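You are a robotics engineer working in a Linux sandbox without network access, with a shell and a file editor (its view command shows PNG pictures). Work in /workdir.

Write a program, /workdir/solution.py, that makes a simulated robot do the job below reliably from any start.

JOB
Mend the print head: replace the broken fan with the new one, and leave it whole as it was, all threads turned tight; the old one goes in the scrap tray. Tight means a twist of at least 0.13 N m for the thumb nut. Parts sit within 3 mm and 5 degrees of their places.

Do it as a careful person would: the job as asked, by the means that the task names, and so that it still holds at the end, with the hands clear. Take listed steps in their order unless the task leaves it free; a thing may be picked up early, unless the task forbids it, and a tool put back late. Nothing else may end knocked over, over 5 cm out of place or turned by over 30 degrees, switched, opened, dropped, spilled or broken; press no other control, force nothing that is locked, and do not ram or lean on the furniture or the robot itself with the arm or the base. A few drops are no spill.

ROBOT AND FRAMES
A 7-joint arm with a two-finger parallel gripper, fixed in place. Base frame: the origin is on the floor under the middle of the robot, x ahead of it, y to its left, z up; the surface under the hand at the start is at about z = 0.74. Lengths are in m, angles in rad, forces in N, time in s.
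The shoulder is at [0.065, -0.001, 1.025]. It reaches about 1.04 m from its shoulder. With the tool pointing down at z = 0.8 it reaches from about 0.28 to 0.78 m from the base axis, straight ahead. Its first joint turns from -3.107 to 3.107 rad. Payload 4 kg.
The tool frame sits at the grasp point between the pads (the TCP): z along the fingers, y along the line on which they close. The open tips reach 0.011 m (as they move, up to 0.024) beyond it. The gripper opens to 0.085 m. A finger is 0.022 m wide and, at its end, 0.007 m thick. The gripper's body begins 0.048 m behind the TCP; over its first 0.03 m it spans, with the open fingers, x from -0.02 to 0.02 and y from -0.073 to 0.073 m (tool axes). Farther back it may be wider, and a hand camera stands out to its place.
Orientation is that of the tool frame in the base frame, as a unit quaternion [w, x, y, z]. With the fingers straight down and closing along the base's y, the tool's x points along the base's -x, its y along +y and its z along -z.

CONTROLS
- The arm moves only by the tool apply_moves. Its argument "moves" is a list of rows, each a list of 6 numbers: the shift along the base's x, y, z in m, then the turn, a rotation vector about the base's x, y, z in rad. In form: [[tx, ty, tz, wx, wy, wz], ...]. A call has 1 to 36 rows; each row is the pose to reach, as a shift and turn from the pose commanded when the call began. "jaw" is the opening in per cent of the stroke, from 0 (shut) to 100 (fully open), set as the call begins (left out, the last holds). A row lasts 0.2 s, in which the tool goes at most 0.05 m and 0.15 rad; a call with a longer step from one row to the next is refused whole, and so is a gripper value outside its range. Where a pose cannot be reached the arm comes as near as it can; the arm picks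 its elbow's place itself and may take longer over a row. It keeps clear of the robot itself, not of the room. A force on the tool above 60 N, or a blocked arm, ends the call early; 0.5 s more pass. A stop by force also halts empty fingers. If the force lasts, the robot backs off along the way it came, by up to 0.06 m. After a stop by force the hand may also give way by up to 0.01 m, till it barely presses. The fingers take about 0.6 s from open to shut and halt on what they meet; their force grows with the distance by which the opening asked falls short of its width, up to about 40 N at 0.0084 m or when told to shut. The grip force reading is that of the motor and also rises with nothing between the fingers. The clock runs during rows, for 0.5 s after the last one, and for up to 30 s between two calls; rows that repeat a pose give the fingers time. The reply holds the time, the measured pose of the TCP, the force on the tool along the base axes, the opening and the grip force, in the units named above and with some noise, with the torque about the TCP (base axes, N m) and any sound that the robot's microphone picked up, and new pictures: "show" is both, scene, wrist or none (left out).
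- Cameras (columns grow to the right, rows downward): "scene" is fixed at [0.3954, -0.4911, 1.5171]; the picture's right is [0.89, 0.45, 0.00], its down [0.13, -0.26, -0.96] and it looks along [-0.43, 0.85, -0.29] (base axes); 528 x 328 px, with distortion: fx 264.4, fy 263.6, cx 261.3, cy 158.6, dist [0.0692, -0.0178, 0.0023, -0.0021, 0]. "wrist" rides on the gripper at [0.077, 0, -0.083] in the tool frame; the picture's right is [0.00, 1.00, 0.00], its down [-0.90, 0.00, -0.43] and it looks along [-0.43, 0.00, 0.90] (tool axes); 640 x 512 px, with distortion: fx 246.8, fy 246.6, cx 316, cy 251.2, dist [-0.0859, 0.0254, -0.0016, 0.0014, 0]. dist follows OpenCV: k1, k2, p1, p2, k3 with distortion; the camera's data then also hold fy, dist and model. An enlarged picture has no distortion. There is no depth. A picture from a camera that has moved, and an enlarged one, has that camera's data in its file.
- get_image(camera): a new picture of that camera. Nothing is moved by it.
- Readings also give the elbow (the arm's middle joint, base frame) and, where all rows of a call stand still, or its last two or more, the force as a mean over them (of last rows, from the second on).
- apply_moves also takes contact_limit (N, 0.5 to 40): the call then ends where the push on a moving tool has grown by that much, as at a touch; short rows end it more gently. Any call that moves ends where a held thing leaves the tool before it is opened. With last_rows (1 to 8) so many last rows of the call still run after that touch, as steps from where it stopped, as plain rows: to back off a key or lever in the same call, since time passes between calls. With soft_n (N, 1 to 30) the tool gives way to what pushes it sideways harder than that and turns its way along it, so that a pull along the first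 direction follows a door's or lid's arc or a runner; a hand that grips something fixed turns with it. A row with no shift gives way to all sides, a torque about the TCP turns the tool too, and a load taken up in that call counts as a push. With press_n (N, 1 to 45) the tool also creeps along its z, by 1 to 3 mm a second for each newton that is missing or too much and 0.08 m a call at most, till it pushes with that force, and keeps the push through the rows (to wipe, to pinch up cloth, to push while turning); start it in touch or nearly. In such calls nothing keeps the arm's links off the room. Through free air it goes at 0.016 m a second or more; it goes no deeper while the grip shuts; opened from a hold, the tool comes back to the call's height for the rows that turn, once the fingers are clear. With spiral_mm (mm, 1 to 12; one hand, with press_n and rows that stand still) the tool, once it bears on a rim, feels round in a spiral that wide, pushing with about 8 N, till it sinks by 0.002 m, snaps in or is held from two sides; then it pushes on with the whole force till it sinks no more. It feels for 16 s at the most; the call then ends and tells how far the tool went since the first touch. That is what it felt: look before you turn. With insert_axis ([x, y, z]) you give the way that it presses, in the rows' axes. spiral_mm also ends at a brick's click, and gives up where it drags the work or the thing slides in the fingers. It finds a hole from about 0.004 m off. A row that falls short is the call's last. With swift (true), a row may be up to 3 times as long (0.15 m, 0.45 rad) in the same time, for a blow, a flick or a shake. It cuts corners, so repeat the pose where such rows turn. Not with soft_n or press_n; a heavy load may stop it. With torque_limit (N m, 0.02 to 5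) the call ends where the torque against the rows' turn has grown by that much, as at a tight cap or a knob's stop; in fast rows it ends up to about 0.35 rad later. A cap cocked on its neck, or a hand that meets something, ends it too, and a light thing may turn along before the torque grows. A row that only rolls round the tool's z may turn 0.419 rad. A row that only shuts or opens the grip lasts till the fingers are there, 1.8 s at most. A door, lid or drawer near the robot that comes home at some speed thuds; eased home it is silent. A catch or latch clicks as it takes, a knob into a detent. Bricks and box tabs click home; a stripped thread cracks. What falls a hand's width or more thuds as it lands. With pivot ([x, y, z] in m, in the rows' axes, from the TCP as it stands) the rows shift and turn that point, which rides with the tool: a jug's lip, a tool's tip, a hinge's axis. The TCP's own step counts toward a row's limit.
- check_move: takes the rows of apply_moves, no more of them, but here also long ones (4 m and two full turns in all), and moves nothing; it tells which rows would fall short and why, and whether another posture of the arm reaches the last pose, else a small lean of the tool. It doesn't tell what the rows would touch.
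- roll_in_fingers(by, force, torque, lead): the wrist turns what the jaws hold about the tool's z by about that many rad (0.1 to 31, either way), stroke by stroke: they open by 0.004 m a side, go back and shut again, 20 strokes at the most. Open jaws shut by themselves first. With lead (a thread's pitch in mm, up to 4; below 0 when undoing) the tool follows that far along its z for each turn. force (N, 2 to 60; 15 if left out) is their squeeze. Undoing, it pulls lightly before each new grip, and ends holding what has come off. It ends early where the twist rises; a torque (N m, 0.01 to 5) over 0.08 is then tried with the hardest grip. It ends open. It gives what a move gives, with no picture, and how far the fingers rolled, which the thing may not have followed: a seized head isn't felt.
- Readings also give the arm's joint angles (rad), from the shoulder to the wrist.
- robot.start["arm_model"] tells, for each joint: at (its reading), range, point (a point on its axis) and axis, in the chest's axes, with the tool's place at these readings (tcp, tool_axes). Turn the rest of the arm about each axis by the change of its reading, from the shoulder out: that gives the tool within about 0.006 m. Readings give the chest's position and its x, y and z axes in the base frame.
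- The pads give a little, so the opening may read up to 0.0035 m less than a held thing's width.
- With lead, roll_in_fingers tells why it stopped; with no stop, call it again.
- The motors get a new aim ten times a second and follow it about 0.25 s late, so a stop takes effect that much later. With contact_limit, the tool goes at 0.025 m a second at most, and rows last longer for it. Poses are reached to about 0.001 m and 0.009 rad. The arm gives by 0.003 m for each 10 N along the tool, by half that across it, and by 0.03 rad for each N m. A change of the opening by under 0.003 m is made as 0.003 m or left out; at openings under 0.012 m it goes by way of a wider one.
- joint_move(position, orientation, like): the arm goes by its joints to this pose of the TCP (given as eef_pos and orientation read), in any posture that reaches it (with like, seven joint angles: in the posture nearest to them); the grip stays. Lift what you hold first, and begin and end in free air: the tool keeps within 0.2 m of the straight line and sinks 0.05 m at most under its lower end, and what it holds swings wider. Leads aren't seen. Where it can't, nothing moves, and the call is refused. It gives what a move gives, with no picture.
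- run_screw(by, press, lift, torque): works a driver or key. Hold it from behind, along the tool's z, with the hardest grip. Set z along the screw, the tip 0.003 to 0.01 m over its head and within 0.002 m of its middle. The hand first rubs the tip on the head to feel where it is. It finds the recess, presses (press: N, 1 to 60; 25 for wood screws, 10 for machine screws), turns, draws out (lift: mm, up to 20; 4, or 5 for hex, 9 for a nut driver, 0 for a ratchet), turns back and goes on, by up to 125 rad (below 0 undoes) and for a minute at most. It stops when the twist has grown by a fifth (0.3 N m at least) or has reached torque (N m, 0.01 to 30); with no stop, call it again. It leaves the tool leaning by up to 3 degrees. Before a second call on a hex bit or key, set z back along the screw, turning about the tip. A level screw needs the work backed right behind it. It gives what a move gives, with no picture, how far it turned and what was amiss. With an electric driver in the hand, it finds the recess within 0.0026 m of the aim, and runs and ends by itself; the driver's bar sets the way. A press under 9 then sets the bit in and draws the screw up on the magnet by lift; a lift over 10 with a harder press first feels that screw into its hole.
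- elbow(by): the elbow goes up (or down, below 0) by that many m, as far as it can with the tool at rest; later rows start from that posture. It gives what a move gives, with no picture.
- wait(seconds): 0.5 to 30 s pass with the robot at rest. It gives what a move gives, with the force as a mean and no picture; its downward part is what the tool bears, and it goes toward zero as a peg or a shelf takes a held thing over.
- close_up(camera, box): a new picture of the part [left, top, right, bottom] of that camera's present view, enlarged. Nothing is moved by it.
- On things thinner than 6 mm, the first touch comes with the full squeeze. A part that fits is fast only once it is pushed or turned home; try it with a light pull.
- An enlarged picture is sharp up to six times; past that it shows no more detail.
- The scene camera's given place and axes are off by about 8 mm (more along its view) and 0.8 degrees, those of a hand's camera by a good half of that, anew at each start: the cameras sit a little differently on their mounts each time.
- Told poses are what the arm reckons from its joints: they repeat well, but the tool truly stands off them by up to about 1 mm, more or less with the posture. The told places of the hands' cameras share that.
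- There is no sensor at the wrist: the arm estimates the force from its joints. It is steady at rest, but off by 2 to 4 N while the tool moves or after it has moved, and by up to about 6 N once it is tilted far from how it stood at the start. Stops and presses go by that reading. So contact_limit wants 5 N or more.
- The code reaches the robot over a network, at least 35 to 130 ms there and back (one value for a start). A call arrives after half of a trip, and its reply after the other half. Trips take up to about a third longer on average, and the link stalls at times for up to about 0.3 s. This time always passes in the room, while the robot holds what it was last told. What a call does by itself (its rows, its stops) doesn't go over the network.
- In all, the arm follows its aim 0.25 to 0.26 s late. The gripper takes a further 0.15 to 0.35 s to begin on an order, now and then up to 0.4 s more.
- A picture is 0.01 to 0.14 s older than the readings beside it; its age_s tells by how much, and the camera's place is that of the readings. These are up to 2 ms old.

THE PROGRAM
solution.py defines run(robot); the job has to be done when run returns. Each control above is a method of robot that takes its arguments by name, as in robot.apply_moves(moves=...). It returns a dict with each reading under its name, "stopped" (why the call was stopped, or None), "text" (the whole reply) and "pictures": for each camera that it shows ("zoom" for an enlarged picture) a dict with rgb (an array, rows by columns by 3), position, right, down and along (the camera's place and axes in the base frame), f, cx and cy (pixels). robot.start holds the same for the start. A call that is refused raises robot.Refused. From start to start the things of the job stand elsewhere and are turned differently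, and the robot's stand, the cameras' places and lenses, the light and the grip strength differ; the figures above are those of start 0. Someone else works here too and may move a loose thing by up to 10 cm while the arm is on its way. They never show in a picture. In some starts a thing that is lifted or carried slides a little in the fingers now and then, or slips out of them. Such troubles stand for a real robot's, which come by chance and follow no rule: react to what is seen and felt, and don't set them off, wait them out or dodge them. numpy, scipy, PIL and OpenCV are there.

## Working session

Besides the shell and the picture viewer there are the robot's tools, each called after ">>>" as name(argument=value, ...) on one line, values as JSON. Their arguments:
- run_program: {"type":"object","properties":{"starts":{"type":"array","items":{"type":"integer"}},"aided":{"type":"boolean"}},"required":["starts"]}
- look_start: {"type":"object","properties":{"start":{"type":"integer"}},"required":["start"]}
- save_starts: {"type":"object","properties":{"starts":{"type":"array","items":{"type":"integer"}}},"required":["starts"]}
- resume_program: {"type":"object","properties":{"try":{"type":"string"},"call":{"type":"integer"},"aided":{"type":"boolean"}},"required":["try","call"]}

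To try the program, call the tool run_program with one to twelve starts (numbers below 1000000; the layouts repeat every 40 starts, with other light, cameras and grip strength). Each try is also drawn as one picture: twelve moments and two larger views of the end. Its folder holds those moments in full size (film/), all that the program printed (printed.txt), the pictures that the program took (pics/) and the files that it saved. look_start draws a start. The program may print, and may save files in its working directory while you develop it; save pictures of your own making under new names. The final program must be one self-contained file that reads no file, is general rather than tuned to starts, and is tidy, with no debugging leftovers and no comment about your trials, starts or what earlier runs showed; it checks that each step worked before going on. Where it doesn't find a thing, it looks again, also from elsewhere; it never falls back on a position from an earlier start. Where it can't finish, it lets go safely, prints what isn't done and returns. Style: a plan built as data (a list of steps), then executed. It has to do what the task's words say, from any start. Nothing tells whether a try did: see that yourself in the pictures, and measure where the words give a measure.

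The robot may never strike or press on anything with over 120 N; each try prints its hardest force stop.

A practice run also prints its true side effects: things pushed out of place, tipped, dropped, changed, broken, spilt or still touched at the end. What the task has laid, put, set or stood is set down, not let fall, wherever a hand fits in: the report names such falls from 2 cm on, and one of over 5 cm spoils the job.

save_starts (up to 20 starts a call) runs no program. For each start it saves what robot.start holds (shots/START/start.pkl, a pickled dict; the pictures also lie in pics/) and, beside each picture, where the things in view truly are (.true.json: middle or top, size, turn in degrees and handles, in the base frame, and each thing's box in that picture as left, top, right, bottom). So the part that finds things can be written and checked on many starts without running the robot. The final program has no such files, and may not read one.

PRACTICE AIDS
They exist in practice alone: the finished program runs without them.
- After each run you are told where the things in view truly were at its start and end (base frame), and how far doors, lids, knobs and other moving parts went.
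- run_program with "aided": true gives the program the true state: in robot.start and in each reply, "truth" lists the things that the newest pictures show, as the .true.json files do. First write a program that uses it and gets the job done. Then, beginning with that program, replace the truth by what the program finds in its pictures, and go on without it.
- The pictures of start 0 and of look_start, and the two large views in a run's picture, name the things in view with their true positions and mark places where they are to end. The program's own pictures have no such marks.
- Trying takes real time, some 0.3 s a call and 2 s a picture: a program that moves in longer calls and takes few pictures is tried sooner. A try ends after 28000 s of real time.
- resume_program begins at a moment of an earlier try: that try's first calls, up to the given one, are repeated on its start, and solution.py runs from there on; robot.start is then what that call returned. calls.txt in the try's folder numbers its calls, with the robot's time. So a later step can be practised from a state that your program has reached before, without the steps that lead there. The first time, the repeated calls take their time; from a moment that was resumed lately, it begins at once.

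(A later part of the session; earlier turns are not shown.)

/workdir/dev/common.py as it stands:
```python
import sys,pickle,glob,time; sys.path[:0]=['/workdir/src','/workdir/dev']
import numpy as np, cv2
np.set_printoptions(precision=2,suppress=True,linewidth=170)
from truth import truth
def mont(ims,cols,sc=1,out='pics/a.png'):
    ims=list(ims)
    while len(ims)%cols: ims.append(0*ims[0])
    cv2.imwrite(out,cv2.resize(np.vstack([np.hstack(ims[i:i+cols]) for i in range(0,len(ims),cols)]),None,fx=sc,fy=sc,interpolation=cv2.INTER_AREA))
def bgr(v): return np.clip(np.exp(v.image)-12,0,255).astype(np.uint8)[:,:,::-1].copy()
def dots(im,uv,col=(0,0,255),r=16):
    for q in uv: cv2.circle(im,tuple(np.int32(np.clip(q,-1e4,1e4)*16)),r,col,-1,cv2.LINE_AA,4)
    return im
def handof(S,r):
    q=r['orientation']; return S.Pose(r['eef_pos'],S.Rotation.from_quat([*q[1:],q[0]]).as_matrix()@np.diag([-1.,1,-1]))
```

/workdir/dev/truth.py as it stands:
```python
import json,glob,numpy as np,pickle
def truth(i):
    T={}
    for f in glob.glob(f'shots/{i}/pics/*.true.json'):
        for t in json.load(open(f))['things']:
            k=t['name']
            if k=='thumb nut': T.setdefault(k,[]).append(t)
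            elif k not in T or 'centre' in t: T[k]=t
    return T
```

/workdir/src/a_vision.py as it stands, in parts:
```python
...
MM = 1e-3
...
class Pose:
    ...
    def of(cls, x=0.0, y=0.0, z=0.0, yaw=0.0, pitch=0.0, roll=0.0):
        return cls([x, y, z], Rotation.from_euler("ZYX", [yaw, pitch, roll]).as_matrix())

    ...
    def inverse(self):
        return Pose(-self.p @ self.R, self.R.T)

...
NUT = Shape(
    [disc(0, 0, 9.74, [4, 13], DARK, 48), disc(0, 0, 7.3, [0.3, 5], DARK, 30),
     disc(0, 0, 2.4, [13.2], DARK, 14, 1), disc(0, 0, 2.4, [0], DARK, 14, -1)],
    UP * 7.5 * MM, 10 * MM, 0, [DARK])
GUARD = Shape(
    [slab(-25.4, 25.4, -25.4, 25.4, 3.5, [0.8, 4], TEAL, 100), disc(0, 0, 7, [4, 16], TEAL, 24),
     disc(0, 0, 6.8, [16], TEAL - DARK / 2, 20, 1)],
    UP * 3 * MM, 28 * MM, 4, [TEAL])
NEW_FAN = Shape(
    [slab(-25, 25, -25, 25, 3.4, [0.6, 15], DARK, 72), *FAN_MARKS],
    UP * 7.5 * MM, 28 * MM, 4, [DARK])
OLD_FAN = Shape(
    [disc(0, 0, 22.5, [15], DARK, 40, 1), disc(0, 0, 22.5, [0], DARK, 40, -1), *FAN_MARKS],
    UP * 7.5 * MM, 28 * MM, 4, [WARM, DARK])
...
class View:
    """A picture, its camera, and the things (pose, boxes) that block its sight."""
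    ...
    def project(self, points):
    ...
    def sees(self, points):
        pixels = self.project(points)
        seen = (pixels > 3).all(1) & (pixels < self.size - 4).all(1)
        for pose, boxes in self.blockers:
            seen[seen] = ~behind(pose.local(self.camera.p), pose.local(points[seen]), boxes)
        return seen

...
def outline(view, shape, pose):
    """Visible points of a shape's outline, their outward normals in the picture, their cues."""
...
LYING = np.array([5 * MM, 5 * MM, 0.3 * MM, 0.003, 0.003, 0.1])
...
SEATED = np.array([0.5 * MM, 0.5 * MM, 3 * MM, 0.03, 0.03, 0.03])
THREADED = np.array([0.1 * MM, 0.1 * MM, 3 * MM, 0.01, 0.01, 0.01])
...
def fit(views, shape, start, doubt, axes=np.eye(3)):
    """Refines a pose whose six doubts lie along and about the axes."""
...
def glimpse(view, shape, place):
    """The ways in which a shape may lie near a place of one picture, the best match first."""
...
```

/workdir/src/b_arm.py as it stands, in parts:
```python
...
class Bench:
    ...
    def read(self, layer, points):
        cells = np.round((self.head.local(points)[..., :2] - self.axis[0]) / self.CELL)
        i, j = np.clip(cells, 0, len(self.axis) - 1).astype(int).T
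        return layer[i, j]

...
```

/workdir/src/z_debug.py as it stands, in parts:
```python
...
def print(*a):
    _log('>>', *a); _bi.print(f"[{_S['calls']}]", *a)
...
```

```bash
        low, high = self.stroke_yaws()
        self.arm.send([self.around(nut, high, 0)] * 3, 0)
        slips, least = 0, self.arm.width
        for yaw in np.linspace(high, low, 16)[1:]:
            stopped = self.arm.send([self.around(nut, yaw, 0)])
            if stopped or abs(self.arm.width - nut.holds[0].width) > 3 * MM:
                raise Trouble(stopped or f"the fingers missed the {nut.name}")
            if self.arm.width > least + 0.55 * MM:
                slips, least = slips + 1, self.arm.width
            if slips == 2:
                break
            least = min(least, self.arm.width)
        self.stroke(nut, high, (0, 0), shut=False)
        return slips


NUT_OPENING = NUT_HOLDS[0].width + JAW_SLACK


# ----------------------------------------------------------------- the job

class Job(Handler):
    """The steps of the plan. Each goes on from whatever state the parts are in."""

    def put_aside(self, name):
        part = self.parts[name]
        for _ in range(4):
            if self.held is not part:
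                self.find(part)
                if not part.tumbled and part.pose.p[2] < self.head.p[2] + 2 * MM:
                    return
                self.pick_up(part)
            self.park()
        raise Trouble(f"the {part.name} does not come to lie flat")

    def scrap(self, name):
        fan, tray = self.parts[name], self.tray
        if self.held is not fan:
            self.find(fan)
        if not self.in_tray(fan):
            self.take(fan)
            for _ in range(4):
                self.find(tray)
                self.travel(self.putting(tray.pose([0, 0, 4 * MM])).raised(0.075))
                if self.confirm(tray, 0.018):
                    self.set_down(tray.pose([0, 0, 4 * MM]))
                    break
        self.check_scrap(fan)

    def check_scrap(self, fan):
        self.look_at(self.tray.pose.p, 0.11, ahead=0)
        if not self.confirm(self.tray, 0.018):
            self.find(self.tray)
        if self.held is fan or fan.missing or not self.confirm(fan) or not self.in_tray(fan):
            raise Trouble(f"the {fan.name} is not seen in the scrap tray")

    def mount(self, name):
        part = self.parts[name]
        if self.held is not part:
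            self.find(part)
        if not self.on_studs(part) or self.lift(part) > 1.5 * MM:
            self.take(part)
            hand, stayed = self.over_studs(part, part.seat.p[2], self.work_yaw(part.turn))
            if stayed > 6 * MM:
                self.arm.feel_for_hole()
                stayed = self.lower(hand, self.arm.hand.p[2] - hand.p[2])
            if stayed > 6 * MM:
                self.arm.feel(UP * (STUD_TOP + 8 * MM - part.seat.p[2] - stayed), 20)
                raise Trouble(f"the {part.name} does not go on the studs")
            self.let_go((hand * self.grip).upright())
        else:
            self.approach(part)
        if not self.confirm(part) or abs(self.lift(part)) > 1.5 * MM:
            raise Trouble(f"the {part.name} does not sit flat on the head")

    def screw_on(self, name):
        nut = self.parts[name]
        if self.held is not nut:
            self.find(nut)
        if not self.on_studs(nut):
            self.take(nut)
            self.start_thread(nut)
        self.approach(nut)
        while self.on_studs(nut) and self.lift(nut) > 1.5 * MM:
            before = self.lift(nut)
            self.run_down(nut)
            self.approach(nut)
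            if self.on_studs(nut) and self.lift(nut) > max(before - 1.5 * MM, 1.5 * MM):
                self.unscrew(nut)
        if not self.on_studs(nut):
            raise Trouble(f"the {nut.name} did not run down its stud")

    def tighten(self, name):
        nut = self.parts[name]
        self.screw_on(name)
        self.engage(nut, self.stroke_yaws()[1])
        slips = 0
        for _ in range(14):
            slips += self.wrench(nut)
            if slips >= 2:
                self.arm.shift(UP * HOVER)
                return
        raise Trouble(f"the {nut.name} does not get tight")

    def inspect(self, *names):
        self.look_at(self.seat(self.parts["guard"]).p, 0.07, self.work_yaw(-QUARTER / 2), ahead=0)
        for part in (self.parts[name] for name in names):
            if not self.confirm(part) or abs(self.lift(part)) > 1.5 * MM:
                raise Failure(f"the {part.name} is not seen in its place")

    def withdraw(self):
        self.look_at(self.head.p, 0.22, ahead=0.08)

    def recover(self):
        """After trouble: notes a lost part, and draws the hand clear."""
        if self.held and self.arm.width < self.hold.width / 3:
            self.held.lose(self.arm.hand * self.grip)
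            self.held = None
        elif not self.held and self.arm.reading["finger_force"] > 5:
            self.arm.jaw(self.arm.width + JAW_SLACK)
        self.arm.follow([self.arm.aim + np.r_[self.arm.hand.R[:, 2] * 0.02, 0, 0, 0]], 0.01)

    def give_up(self):
        """Sets down what the hand holds and takes the hand away."""
        self.recover()
        if self.held:
            self.park()
        if self.head:
            self.withdraw()


Step = namedtuple("Step", "what action arguments")

PLAN = [
    Step("find the print head", Job.find_head, ()),
    Step("measure the print head", Job.measure_head, ()),
    Step("find the scrap tray and the new fan", Job.survey, ("scrap tray", "new fan")),
    Step("take off the front thumb nut", Job.put_aside, ("front nut",)),
    Step("take off the rear thumb nut", Job.put_aside, ("rear nut",)),
    Step("take off the fan guard", Job.put_aside, ("guard",)),
    Step("put the broken fan in the scrap tray", Job.scrap, ("broken fan",)),
    Step("put the new fan on the studs", Job.mount, ("new fan",)),
    Step("put the fan guard back", Job.mount, ("guard",)),
    Step("screw on the front thumb nut", Job.screw_on, ("front nut",)),
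    Step("screw on the rear thumb nut", Job.screw_on, ("rear nut",)),
    Step("tighten the front thumb nut", Job.tighten, ("front nut",)),
    Step("tighten the rear thumb nut", Job.tighten, ("rear nut",)),
    Step("check that the broken fan is in the tray", Job.scrap, ("broken fan",)),
    Step("check the print head", Job.inspect, ("front nut", "rear nut")),
    Step("take the hand away", Job.withdraw, ()),
]
ATTEMPTS = 8


def perform(job, step):
    for _ in range(ATTEMPTS):
        try:
            return step.action(job, *step.arguments)
        except (Trouble, job.robot.Refused) as trouble:
            print(f"{step.what}: {trouble}")
            job.recover()
    raise Failure("every attempt failed")


def run(robot):
    job = Job(robot)
    for index, step in enumerate(PLAN):
        try:
            perform(job, step)
        except (Failure, robot.Refused) as failure:
            print(f"Stopped: {failure}.")
            print("Not done: " + "; ".join(left.what for left in PLAN[index:]) + ".")
            try:
                job.give_up()
            except (Trouble, Failure, robot.Refused) as trouble:
                print(f"The hand could not be cleared: {trouble}.")
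            return
    print("The print head is mended.")
E
cat >> src/a_vision.py <<'E'


def candidates(view, shape, places):
    """Rough upright poses of a shape at places of a picture, the most likely first."""
    shifts = flat_grid(max(0.3 * shape.radius, 6 * MM), search_step(shape))
    found = [ranked([view], shape, attitudes(shape, place), shifts)[0] for place in places]
    return [pose for score, pose in sorted(found, key=lambda entry: -entry[0]) if score > 0.1]


def glimpse(view, shape, place):
    """The ways in which a shape may lie near a place of one picture, the best match first."""
    shifts = flat_grid(0.3 * shape.radius + 4 * MM, search_step(shape))
    poses = [pose for _, pose in ranked([view], shape, attitudes(shape, place, 0.35), shifts)]
    flat = [next(pose for pose in poses if side * pose.R[2, 2] > 0.99) for side in (1, -1)]
    matches = [fit([view], shape, pose, LOOSE) for pose in poses[:16] + flat]
    return sorted(matches, key=lambda match: -match.merit)


def best_match(views, shape, poses):
    """Of poses that fit the first picture, the one that fits all pictures at some depth."""
    centre = poses[0](shape.centre)
    sight = views[0].camera.p - centre
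    depths = spread(0.03, 1.5 * MM)[:, None] * sight / np.linalg.norm(sight)
    matches = [fit(views, shape, pose, LOOSE) for _, pose in ranked(views, shape, poses, depths)]
    return max(matches, key=lambda match: match.merit + 4 * (match.pose.tilt < 0.1))


def settled(pose, shape, floor):
    """A measured pose, made exact where it is nearly upright or nearly on a floor."""
    if pose.tilt < 0.08:
        pose = pose.upright()
        return pose.raised(floor - pose.p[2]) if pose.p[2] < floor + 2 * MM else pose
    if not shape.symmetry:
        return Pose.of(*pose.p, np.arctan2(pose.R[1, 2], pose.R[0, 2]), pose.tilt)
    return pose
E
python3 - <<'E'
p='/workdir/src/c_job.py'; s=open(p).read()
a=s.index('# Doubts of a fit'); b=s.index('# A way to grip')
doubts=s[a:b]; s=s[:a]+s[b:]
s=s.replace("\n\nNUT_OPENING = NUT_HOLDS[0].width + JAW_SLACK\n","")
s=s.replace("FAN_HOLDS = holds(7.5, 50, 5.5, SIDES)\n","FAN_HOLDS = holds(7.5, 50, 5.5, SIDES)\nNUT_OPENING = NUT_HOLDS[0].width + JAW_SLACK\n")
open(p,'w').write(s)
p='/workdir/src/a_vision.py'; s=open(p).read()
s=s.replace("# A fitted pose; the share",doubts+"# A fitted pose; the share")
open(p,'w').write(s)
p='/workdir/src/z_debug.py'; s=open(p).read()
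a=s.index('_fit0 = fit'); b=s.index('_cal0 =')
s=s[:a]+'''_fit0 = fit
def _name(shape): return [k for k, v in globals().items() if v is shape and k.isupper()][0]
def fit(views, shape, start, doubt, axes=np.eye(3)):
    m = _fit0(views, shape, start, doubt, axes)
    if doubt is LOOSE: return m
    j = _S['job']; extra = ''
    if j.held and j.held.shape is shape: g = j.arm.hand.inverse() * m.pose; extra = f" in hand {g.p*1e3} tilt={np.degrees(g.tilt):.1f} (was {j.grip.p*1e3})"
    _log(f"    fit v{views[0].number:03d} {_name(shape)} share={m.share:.2f} {_rel(m.pose)}{extra}")
    return m
_gl0 = glimpse
def glimpse(view, shape, place):
    r = _gl0(view, shape, place); m = r[0]
    _log(f"    glimpse v{view.number:03d} {_name(shape)} at {_S['job'].head.local(place)*1e3} share={m.share:.2f} merit={m.merit:.0f} {_rel(m.pose)}")
    _pk.dump(dict(place=place, shape=_name(shape)), open(f"g{view.number:03d}.pkl", 'wb'))
    return r
_bm0 = best_match
def best_match(views, shape, poses):
    m = _bm0(views, shape, poses)
    _log(f"    examine {[v.number for v in views]} {_name(shape)} share={m.share:.2f} merit={m.merit:.0f} {_rel(m.pose)} centre={_S['job'].head.local(m.pose(shape.centre))*1e3} | truth {_tr(shape)}")
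    return m
def _tr(shape):
    n = dict(NUT='thumb nut', GUARD='fan guard', NEW_FAN='new fan', OLD_FAN='broken fan', TRAY='scrap tray')[_name(shape)]
    return [(_S['job'].head.local(t['centre']) * 1e3, t.get('tilt')) for t in _S.get('truth') or [] if t['name'] == n and 'centre' in t]
_bg0 = Handler.best_grasp
def _bg(self, part):
    g = _bg0(self, part)
    if not self.on_studs(part):
        st = self.arm.state(g.hand); _log(f"    grasp {part.name} w={g.hold.width*1e3:.0f} yaw-easy={st[3]-self.arm.easy_yaw(g.hand.p):.2f} pitch={st[4]:.2f} roll={st[5]:.2f} part tilt={part.pose.tilt:.2f}")
    return g
Handler.best_grasp = _bg
_pt0 = Handler.putting
def _pt(self, point):
    h = _pt0(self, point); st = self.arm.state(h)
    _log(f"    putting {self.held.name} at {self.head.local(point)*1e3} yaw-easy={st[3]-self.arm.easy_yaw(h.p):.2f} pitch={st[4]:.2f} part tilt={(h*self.grip).tilt:.2f}")
    return h
Handler.putting = _pt
'''+s[b:]
open(p,'w').write(s)
E
./build.sh debug
```

```text
1627 solution.py
```

```bash
cd /workdir && cat > dev/load.py <<'E'
from common import *
import importlib.util
src=''.join(open(f'/workdir/src/{n}.py').read() for n in ('a_vision','b_arm','c_job'))
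exec(compile(src,'sol','exec'),globals())
def load(run,n):
    d=pickle.load(open(f'/workdir/runs/{run}/v{n:03d}.pkl','rb'))
    v=View(d['picture'],d['mount'],[(Pose(p,R),b) for p,R,b in d['blockers']]); v.d=d
    v.head=Pose(*d['head']) if d['head'] else None
    return v
def rel(v,p):
    q=v.head.inverse()*p; return f"{q.p*1e3} yaw={np.degrees(q.yaw):.1f} tilt={np.degrees(q.tilt):.1f}"
def draw(v,shape,pose,col=(0,0,255),im=None):
    im=bgr(v) if im is None else im
    pts,_,_=outline(v,shape,pose); return dots(im,v.project(pose(pts)),col,24)
E
cat > dev/t10.py <<'E'
from load import *
run='014_start2'
ims=[]
for n,sh,p,yaw,db in [(14,NUT,(-20,-20,63),0,THREADED),(17,NUT,(-116,0,0),0,LYING),(22,GUARD,(0,0,59),0,SEATED),(25,GUARD,(-131,80,0),0,LYING),(26,OLD_FAN,(0,0,44),0,SEATED),(31,NEW_FAN,(0,0,44),0,SEATED),(35,GUARD,(0,0,59),0,SEATED),(38,GUARD,(0,0,59),0,SEATED),(48,NUT,(-20,-20,67),0,THREADED),(54,NUT,(20,20,67),0,THREADED),(55,NUT,(20,20,67),0,THREADED),(57,NUT,(20,20,63),0,THREADED)]:
    v=load(run,n); m=fit([v],sh,v.head*Pose.of(*np.array(p)*MM,yaw),db); print(n,f"{m.share:.2f} {m.merit:.0f}",rel(v,m.pose)); ims.append(draw(v,sh,m.pose))
mont(ims,4,0.6)
for n in range(15,55):
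    v=load('014_start36',n)
    if 'dist' in v.d['picture']: continue
    c=v.head(np.array([-121,-78,9.7])*MM)
    if v.sees(c[None])[0]:
        t=time.time(); ms=glimpse(v,NUT,c+[.003,-.002,0]); print(n,f"{time.time()-t:.1f}s",[(round(m.share,2),round(m.merit),round(np.degrees(m.pose.tilt))) for m in ms], rel(v,ms[0].pose))
E
python3 dev/t10.py
```

```text
14 0.94 33 [-20.1  -19.96  63.02] yaw=0.0 tilt=0.2
17 0.98 36 [-116.42    0.71    0.27] yaw=-4.1 tilt=0.0
22 0.92 62 [-0.26 -0.37 58.39] yaw=0.3 tilt=1.5
25 0.90 60 [-131.67   80.37    0.09] yaw=-0.1 tilt=0.0
26 0.94 54 [ 0.34  0.19 43.7 ] yaw=-0.0 tilt=0.3
31 0.94 71 [-0.06  0.36 43.33] yaw=-0.2 tilt=0.3
35 0.90 60 [ 0.57 -0.14 59.26] yaw=0.4 tilt=2.4
38 0.90 60 [ 0.23  0.11 58.79] yaw=-0.3 tilt=2.2
48 0.95 34 [-19.7  -19.83  67.51] yaw=0.1 tilt=0.5
54 0.74 23 [20.14 20.07 66.89] yaw=0.1 tilt=0.5
55 0.68 19 [20.07 20.12 66.44] yaw=0.1 tilt=0.5
57 0.90 34 [20.27 20.13 62.82] yaw=0.1 tilt=0.6
16 0.3s [(np.float64(0.86), 24, 89), (np.float64(0.86), 24, 88), (np.float64(0.84), 23, 88), (np.float64(0.76), 19, 122), (np.float64(0.57), 11, 122), (np.float64(0.57), 11, 44), (np.float64(0.56), 10, 66), (np.float64(0.59), 10, 114), (np.float64(0.58), 9, 92), (np.float64(0.54), 9, 130), (np.float64(0.55), 9, 51), (np.float64(0.52), 8, 73), (np.float64(0.51), 7, 84), (np.float64(0.48), 5, 168), (np.float64(0.49), 5, 108), (np.float64(0.47), 4, 10), (np.float64(0.45), 3, 62), (np.float64(0.45), 3, 126)] [-116.25  -71.32   11.92] yaw=52.8 tilt=88.7
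20 0.3s [(np.float64(0.89), 32, 90), (np.float64(0.88), 31, 89), (np.float64(0.88), 31, 89), (np.float64(0.73), 17, 91), (np.float64(0.61), 13, 57), (np.float64(0.58), 11, 143), (np.float64(0.58), 10, 83), (np.float64(0.55), 10, 141), (np.float64(0.53), 9, 48), (np.float64(0.53), 8, 162), (np.float64(0.53), 8, 39), (np.float64(0.52), 7, 135), (np.float64(0.51), 7, 94), (np.float64(0.49), 6, 94), (np.float64(0.47), 4, 82), (np.float64(0.45), 3, 68), (np.float64(0.41), 0, 75), (np.float64(0.37), -2, 6)] [-116.73  -72.17    8.19] yaw=53.2 tilt=89.6
26 0.2s [(np.float64(0.81), 21, 90), (np.float64(0.75), 19, 102), (np.float64(0.64), 13, 77), (np.float64(0.58), 11, 155), (np.float64(0.58), 11, 8), (np.float64(0.58), 10, 52), (np.float64(0.58), 10, 121), (np.float64(0.58), 9, 84), (np.float64(0.52), 8, 63), (np.float64(0.55), 8, 48), (np.float64(0.52), 7, 15), (np.float64(0.49), 6, 174), (np.float64(0.49), 5, 95), (np.float64(0.49), 5, 61), (np.float64(0.47), 4, 61), (np.float64(0.45), 3, 91), (np.float64(0.44), 3, 110), (np.float64(0.41), 1, 108)] [-118.15  -72.63   12.48] yaw=53.7 tilt=90.0
28 0.3s [(np.float64(0.92), 33, 90), (np.float64(0.86), 29, 89), (np.float64(0.78), 25, 132), (np.float64(0.76), 22, 34), (np.float64(0.74), 22, 137), (np.float64(0.75), 22, 57), (np.float64(0.73), 22, 50), (np.float64(0.73), 21, 123), (np.float64(0.73), 21, 118), (np.float64(0.71), 21, 39), (np.float64(0.69), 19, 108), (np.float64(0.7), 19, 91), (np.float64(0.61), 13, 23), (np.float64(0.59), 12, 171), (np.float64(0.56), 10, 17), (np.float64(0.56), 10, 17), (np.float64(0.53), 7, 119), (np.float64(0.5), 6, 31)] [-118.79  -73.47    5.48] yaw=52.4 tilt=89.9
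32 0.2s [(np.float64(0.86), 24, 66), (np.float64(0.81), 21, 89), (np.float64(0.8), 21, 66), (np.float64(0.8), 21, 89), (np.float64(0.77), 20, 89), (np.float64(0.77), 19, 66), (np.float64(0.75), 18, 92), (np.float64(0.67), 14, 113), (np.float64(0.52), 8, 105), (np.float64(0.53), 7, 90), (np.float64(0.5), 6, 133), (np.float64(0.48), 5, 114), (np.float64(0.48), 5, 61), (np.float64(0.48), 4, 91), (np.float64(0.46), 3, 117), (np.float64(0.44), 2, 7), (np.float64(0.44), 2, 168), (np.float64(0.39), 0, 62)] [-116.02  -72.1     9.86] yaw=53.5 tilt=65.8
40 0.3s [(np.float64(0.92), 34, 90), (np.float64(0.86), 29, 91), (np.float64(0.83), 27, 90), (np.float64(0.8), 25, 95), (np.float64(0.81), 25, 39), (np.float64(0.76), 24, 135), (np.float64(0.75), 23, 144), (np.float64(0.73), 21, 37), (np.float64(0.73), 21, 60), (np.float64(0.71), 21, 134), (np.float64(0.71), 20, 147), (np.float64(0.7), 19, 92), (np.float64(0.63), 15, 122), (np.float64(0.63), 14, 25), (np.float64(0.61), 13, 74), (np.float64(0.6), 13, 140), (np.float64(0.58), 11, 107), (np.float64(0.52), 7, 171)] [-117.53  -72.7     6.17] yaw=52.7 tilt=90.1
44 0.3s [(np.float64(0.85), 23, 88), (np.float64(0.84), 23, 88), (np.float64(0.84), 23, 88), (np.float64(0.63), 15, 136), (np.float64(0.65), 13, 91), (np.float64(0.56), 10, 14), (np.float64(0.52), 8, 41), (np.float64(0.52), 8, 66), (np.float64(0.52), 8, 52), (np.float64(0.52), 7, 165), (np.float64(0.5), 6, 124), (np.float64(0.5), 6, 76), (np.float64(0.48), 6, 47), (np.float64(0.48), 5, 88), (np.float64(0.46), 4, 142), (np.float64(0.43), 2, 93), (np.float64(0.41), 1, 86), (np.float64(0.39), -1, 65)] [-115.77  -70.84   12.42] yaw=54.3 tilt=88.4
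48 0.3s [(np.float64(0.71), 16, 103), (np.float64(0.63), 12, 86), (np.float64(0.62), 12, 50), (np.float64(0.62), 12, 95), (np.float64(0.55), 8, 68), (np.float64(0.5), 6, 11), (np.float64(0.5), 6, 11), (np.float64(0.48), 5, 138), (np.float64(0.47), 4, 17), (np.float64(0.47), 3, 97), (np.float64(0.45), 3, 18), (np.float64(0.45), 3, 57), (np.float64(0.43), 2, 98), (np.float64(0.44), 2, 66), (np.float64(0.4), 0, 51), (np.float64(0.37), -2, 177), (np.float64(0.35), -3, 95), (np.float64(0.35), -3, 103)] [-117.94  -72.43   13.6 ] yaw=56.9 tilt=102.6
52 0.3s [(np.float64(0.92), 33, 89), (np.float64(0.92), 33, 89), (np.float64(0.88), 30, 91), (np.float64(0.84), 28, 89), (np.float64(0.81), 26, 137), (np.float64(0.81), 25, 46), (np.float64(0.76), 25, 121), (np.float64(0.72), 21, 24), (np.float64(0.66), 16, 140), (np.float64(0.66), 16, 85), (np.float64(0.66), 16, 37), (np.float64(0.65), 16, 54), (np.float64(0.64), 15, 107), (np.float64(0.6), 12, 18), (np.float64(0.6), 12, 18), (np.float64(0.58), 11, 138), (np.float64(0.57), 11, 35), (np.float64(0.56), 10, 168)] [-118.73  -72.51    6.02] yaw=53.7 tilt=89.2
```

View /workdir/pics/a.png

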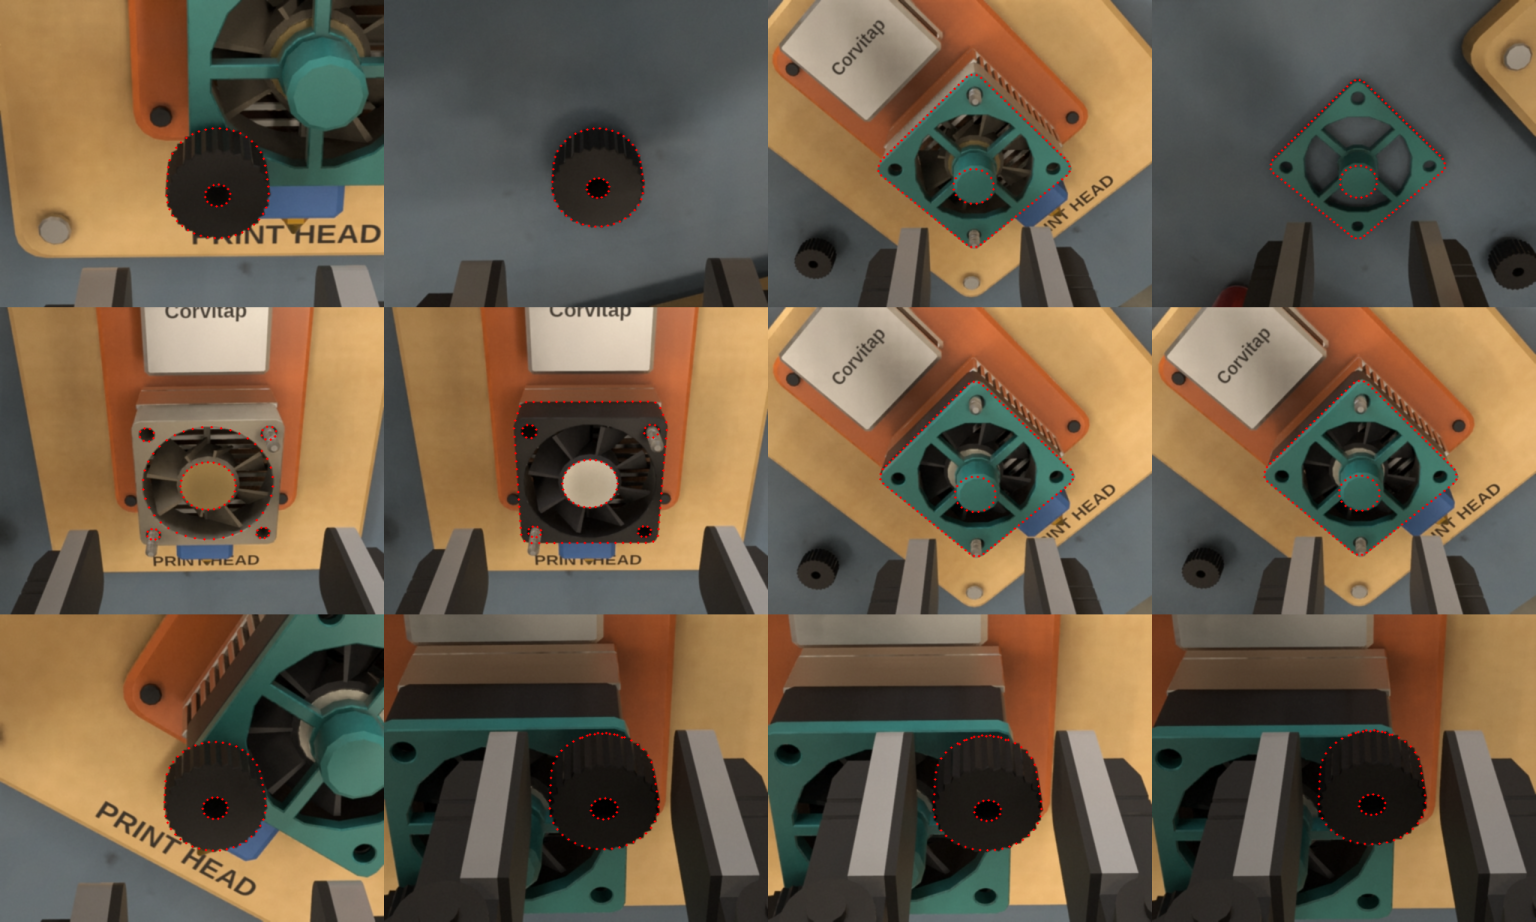

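>>> run_program(starts=[2,21,33,36,9,7], aided=true)

```text
start 2: the program ran to its end; ended at 698 s after 341 calls; force stops 0; side effects: none; picture: runs/019_start2/film.png
truly, at the start (base frame, m): new fan middle [0.068, 0.623, 0.747], turned 37.0 degrees; fan guard middle [0.445, 0.389, 0.807], turned -45.0 degrees; thumb nut middle [0.417, 0.389, 0.809], turned -45.0 degrees; thumb nut middle [0.474, 0.389, 0.809], turned -45.0 degrees; broken fan middle [0.445, 0.389, 0.791], turned -45.0 degrees; scrap tray top [0.27, 0.571, 0.744], turned 58.0 degrees; scrap tray middle [0.27, 0.571, 0.754], turned 58.0 degrees
truly, at the end (base frame, m): new fan middle [0.445, 0.39, 0.791], turned 45.0 degrees; fan guard middle [0.445, 0.389, 0.807], turned -45.0 degrees; thumb nut middle [0.368, 0.478, 0.746], turned -120.0 degrees; thumb nut middle [0.326, 0.439, 0.746], turned 84.0 degrees; broken fan middle [0.27, 0.573, 0.751], turned 24.0 degrees; scrap tray top [0.27, 0.572, 0.744], turned 58.0 degrees; scrap tray middle [0.27, 0.572, 0.754], turned 58.0 degrees; print head leaflet middle [0.46, 0.758, 0.873], turned -41.0 degrees
solution.py:1120: RuntimeWarning: invalid value encountered in arccos
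  left = np.arccos((np.cos(lean - pitch + PITCHES) * np.hypot(ahead, up)).max())
[238] screw on the front thumb nut: the front nut does not catch the thread
[251] screw on the front thumb nut: the front nut does not catch the thread
[266] screw on the front thumb nut: the front nut does not catch the thread
[281] screw on the front thumb nut: the front nut does not catch the thread
[293] screw on the front thumb nut: the front nut does not catch the thread
[306] screw on the front thumb nut: the front nut does not catch the thread
[318] screw on the front thumb nut: the front nut does not catch the thread
[330] screw on the front thumb nut: the front nut does not catch the thread
[331] Stopped: every attempt failed.
[331] Not done: screw on the front thumb nut; screw on the rear thumb nut; tighten the front thumb nut; tighten the rear thumb nut; check that the broken fan is in the tray; check the print head; take the hand away.

start 21: the program ran to its end; ended at 730 s after 366 calls; force stops 0; side effects: none; picture: runs/019_start21/film.png
truly, at the start (base frame, m): new fan middle [0.359, 0.76, 0.747], turned -72.0 degrees; fan guard middle [0.551, 0.424, 0.807], turned -45.0 degrees; thumb nut middle [0.523, 0.424, 0.809], turned -45.0 degrees; thumb nut middle [0.58, 0.424, 0.809], turned -45.0 degrees; broken fan middle [0.551, 0.424, 0.791], turned -45.0 degrees; scrap tray top [0.401, 0.562, 0.744], turned 76.0 degrees
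truly, at the end (base frame, m): new fan middle [0.552, 0.425, 0.791], turned 45.0 degrees; fan guard middle [0.552, 0.424, 0.807], turned -45.0 degrees; thumb nut middle [0.403, 0.441, 0.746], turned 96.0 degrees; thumb nut middle [0.287, 0.602, 0.746], turned 47.0 degrees; broken fan middle [0.402, 0.562, 0.751], turned 41.0 degrees; scrap tray top [0.401, 0.562, 0.744], turned 76.0 degrees; scrap tray middle [0.401, 0.562, 0.754], turned 76.0 degrees
solution.py:1120: RuntimeWarning: invalid value encountered in arccos
  left = np.arccos((np.cos(lean - pitch + PITCHES) * np.hypot(ahead, up)).max())
[260] screw on the front thumb nut: the front nut does not catch the thread
[273] screw on the front thumb nut: the front nut does not catch the thread
[288] screw on the front thumb nut: the front nut does not catch the thread
[303] screw on the front thumb nut: the front nut does not catch the thread
[316] screw on the front thumb nut: the front nut does not catch the thread
[329] screw on the front thumb nut: the front nut does not catch the thread
[342] screw on the front thumb nut: the front nut does not catch the thread
[355] screw on the front thumb nut: the front nut does not catch the thread
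[356] Stopped: every attempt failed.
[356] Not done: screw on the front thumb nut; screw on the rear thumb nut; tighten the front thumb nut; tighten the rear thumb nut; check that the broken fan is in the tray; check the print head; take the hand away.

start 33: the program ran to its end; ended at 723 s after 366 calls; force stops 0; side effects: none; picture: runs/019_start33/film.png
truly, at the start (base frame, m): new fan middle [0.363, 0.53, 0.747], turned -114.0 degrees; fan guard middle [0.445, 0.389, 0.807], turned -45.0 degrees; thumb nut middle [0.417, 0.389, 0.809], turned -45.0 degrees; thumb nut middle [0.474, 0.389, 0.809], turned -45.0 degrees; broken fan middle [0.445, 0.389, 0.791], turned -45.0 degrees; scrap tray top [0.205, 0.757, 0.744], turned -45.0 degrees
truly, at the end (base frame, m): new fan middle [0.446, 0.389, 0.791], turned -135.0 degrees; fan guard middle [0.446, 0.389, 0.807], turned -46.0 degrees; thumb nut middle [0.355, 0.463, 0.746], turned -114.0 degrees; thumb nut middle [0.553, 0.475, 0.746], turned -135.0 degrees; broken fan middle [0.205, 0.759, 0.751], turned 8.0 degrees; scrap tray top [0.205, 0.757, 0.744], turned -45.0 degrees
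[186] put the broken fan in the scrap tray: the arm fell short
solution.py:1120: RuntimeWarning: invalid value encountered in arccos
  left = np.arccos((np.cos(lean - pitch + PITCHES) * np.hypot(ahead, up)).max())
[213] put the new fan on the studs: the new fan does not go on the studs
[260] screw on the front thumb nut: the front nut does not catch the thread
[275] screw on the front thumb nut: the front nut does not catch the thread
[288] screw on the front thumb nut: the front nut does not catch the thread
[300] screw on the front thumb nut: the front nut does not catch the thread
[313] screw on the front thumb nut: the front nut does not catch the thread
[326] screw on the front thumb nut: the front nut does not catch the thread
[339] screw on the front thumb nut: the front nut does not catch the thread
[355] screw on the front thumb nut: the front nut does not catch the thread
[356] Stopped: every attempt failed.
[356] Not done: screw on the front thumb nut; screw on the rear thumb nut; tighten the front thumb nut; tighten the rear thumb nut; check that the broken fan is in the tray; check the print head; take the hand away.

start 36: the program ran to its end; ended at 681 s after 351 calls; force stops 0; side effects: none; picture: runs/019_start36/film.png
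truly, at the start (base frame, m): new fan middle [0.484, 0.482, 0.747], turned -174.0 degrees; fan guard middle [0.657, 0.318, 0.807], turned -45.0 degrees; thumb nut middle [0.629, 0.318, 0.809], turned -45.0 degrees; thumb nut middle [0.686, 0.318, 0.809], turned -45.0 degrees; broken fan middle [0.657, 0.318, 0.791], turned -45.0 degrees; scrap tray top [0.314, 0.558, 0.744], turned -59.0 degrees
truly, at the end (base frame, m): new fan middle [0.658, 0.319, 0.791], turned -135.0 degrees; fan guard middle [0.658, 0.318, 0.807], turned -45.0 degrees; thumb nut middle [0.576, 0.401, 0.746], turned 10.0 degrees; thumb nut middle [0.535, 0.364, 0.746], turned -4.0 degrees; broken fan middle [0.314, 0.558, 0.751], turned -28.0 degrees; scrap tray top [0.314, 0.558, 0.744], turned -59.0 degrees; print head leaflet middle [0.632, 0.651, 0.873], turned -49.0 degrees; scrap tray middle [0.314, 0.558, 0.754], turned -59.0 degrees
solution.py:1120: RuntimeWarning: invalid value encountered in arccos
  left = np.arccos((np.cos(lean - pitch + PITCHES) * np.hypot(ahead, up)).max())
[245] screw on the front thumb nut: the front nut does not catch the thread
[257] screw on the front thumb nut: the front nut does not catch the thread
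[269] screw on the front thumb nut: the front nut does not catch the thread
[284] screw on the front thumb nut: the front nut does not catch the thread
[297] screw on the front thumb nut: the front nut does not catch the thread
[310] screw on the front thumb nut: the front nut does not catch the thread
[325] screw on the front thumb nut: the front nut does not catch the thread
[340] screw on the front thumb nut: the front nut does not catch the thread
[341] Stopped: every attempt failed.
[341] Not done: screw on the front thumb nut; screw on the rear thumb nut; tighten the front thumb nut; tighten the rear thumb nut; check that the broken fan is in the tray; check the print head; take the hand away.

start 9: the program ran to its end; ended at 849 s after 423 calls; force stops 0; side effects: none; picture: runs/019_start9/film.png
truly, at the start (base frame, m): new fan middle [0.469, 0.316, 0.747], turned 90.0 degrees; fan guard middle [0.54, -0.09, 0.807], turned -90.0 degrees; thumb nut middle [0.52, -0.07, 0.809], turned -90.0 degrees; thumb nut middle [0.56, -0.11, 0.809], turned -90.0 degrees; broken fan middle [0.54, -0.09, 0.791], turned -90.0 degrees; scrap tray top [0.617, 0.156, 0.744], turned -165.0 degrees; scrap tray middle [0.617, 0.156, 0.754], turned -165.0 degrees
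truly, at the end (base frame, m): new fan middle [0.54, -0.09, 0.791], turned 89.0 degrees; fan guard middle [0.541, -0.09, 0.807], turned -90.0 degrees; thumb nut middle [0.52, -0.07, 0.81], turned -164.0 degrees; thumb nut middle [0.541, 0.031, 0.746], turned 35.0 degrees; broken fan middle [0.617, 0.156, 0.751], turned -21.0 degrees; scrap tray top [0.617, 0.156, 0.744], turned -165.0 degrees; scrap tray middle [0.617, 0.156, 0.754], turned -165.0 degrees; print head leaflet middle [0.826, 0.137, 0.873], turned -85.0 degrees
solution.py:1120: RuntimeWarning: invalid value encountered in arccos
  left = np.arccos((np.cos(lean - pitch + PITCHES) * np.hypot(ahead, up)).max())
[237] screw on the front thumb nut: the front nut does not catch the thread
[321] screw on the rear thumb nut: the rear nut does not catch the thread
[333] screw on the rear thumb nut: the rear nut does not catch the thread
[348] screw on the rear thumb nut: the rear nut does not catch the thread
[361] screw on the rear thumb nut: the rear nut does not catch the thread
[374] screw on the rear thumb nut: the rear nut does not catch the thread
[386] screw on the rear thumb nut: the rear nut does not catch the thread
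[399] screw on the rear thumb nut: the rear nut does not catch the thread
[412] screw on the rear thumb nut: the rear nut does not catch the thread
[413] Stopped: every attempt failed.
[413] Not done: screw on the rear thumb nut; tighten the front thumb nut; tighten the rear thumb nut; check that the broken fan is in the tray; check the print head; take the hand away.

start 7: the program ran to its end; ended at 1069 s after 645 calls; force stops 0; side effects: none; picture: runs/019_start7/film.png
truly, at the start (base frame, m): new fan middle [0.271, 0.608, 0.747], turned -66.0 degrees; fan guard middle [0.622, 0.354, 0.807], turned -45.0 degrees; thumb nut middle [0.594, 0.354, 0.809], turned -45.0 degrees; thumb nut middle [0.65, 0.354, 0.809], turned -45.0 degrees; broken fan middle [0.622, 0.354, 0.791], turned -45.0 degrees; scrap tray top [0.531, 0.544, 0.744], turned 65.0 degrees
truly, at the end (base frame, m): new fan middle [0.622, 0.353, 0.791], turned -45.0 degrees; fan guard middle [0.623, 0.354, 0.807], turned -44.0 degrees; thumb nut middle [0.594, 0.354, 0.809], turned -61.0 degrees; thumb nut middle [0.65, 0.354, 0.809], turned -166.0 degrees; broken fan middle [0.531, 0.544, 0.751], turned -79.0 degrees; scrap tray top [0.531, 0.544, 0.744], turned 65.0 degrees; scrap tray middle [0.531, 0.544, 0.754], turned 65.0 degrees
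solution.py:1120: RuntimeWarning: invalid value encountered in arccos
  left = np.arccos((np.cos(lean - pitch + PITCHES) * np.hypot(ahead, up)).max())
[245] screw on the front thumb nut: the front nut does not catch the thread
[257] screw on the front thumb nut: the front nut does not catch the thread
[272] screw on the front thumb nut: the front nut does not catch the thread
[285] screw on the front thumb nut: the front nut does not catch the thread
[425] tighten the front thumb nut: the fingers met something on the way to the front nut
[645] The print head is mended.
```

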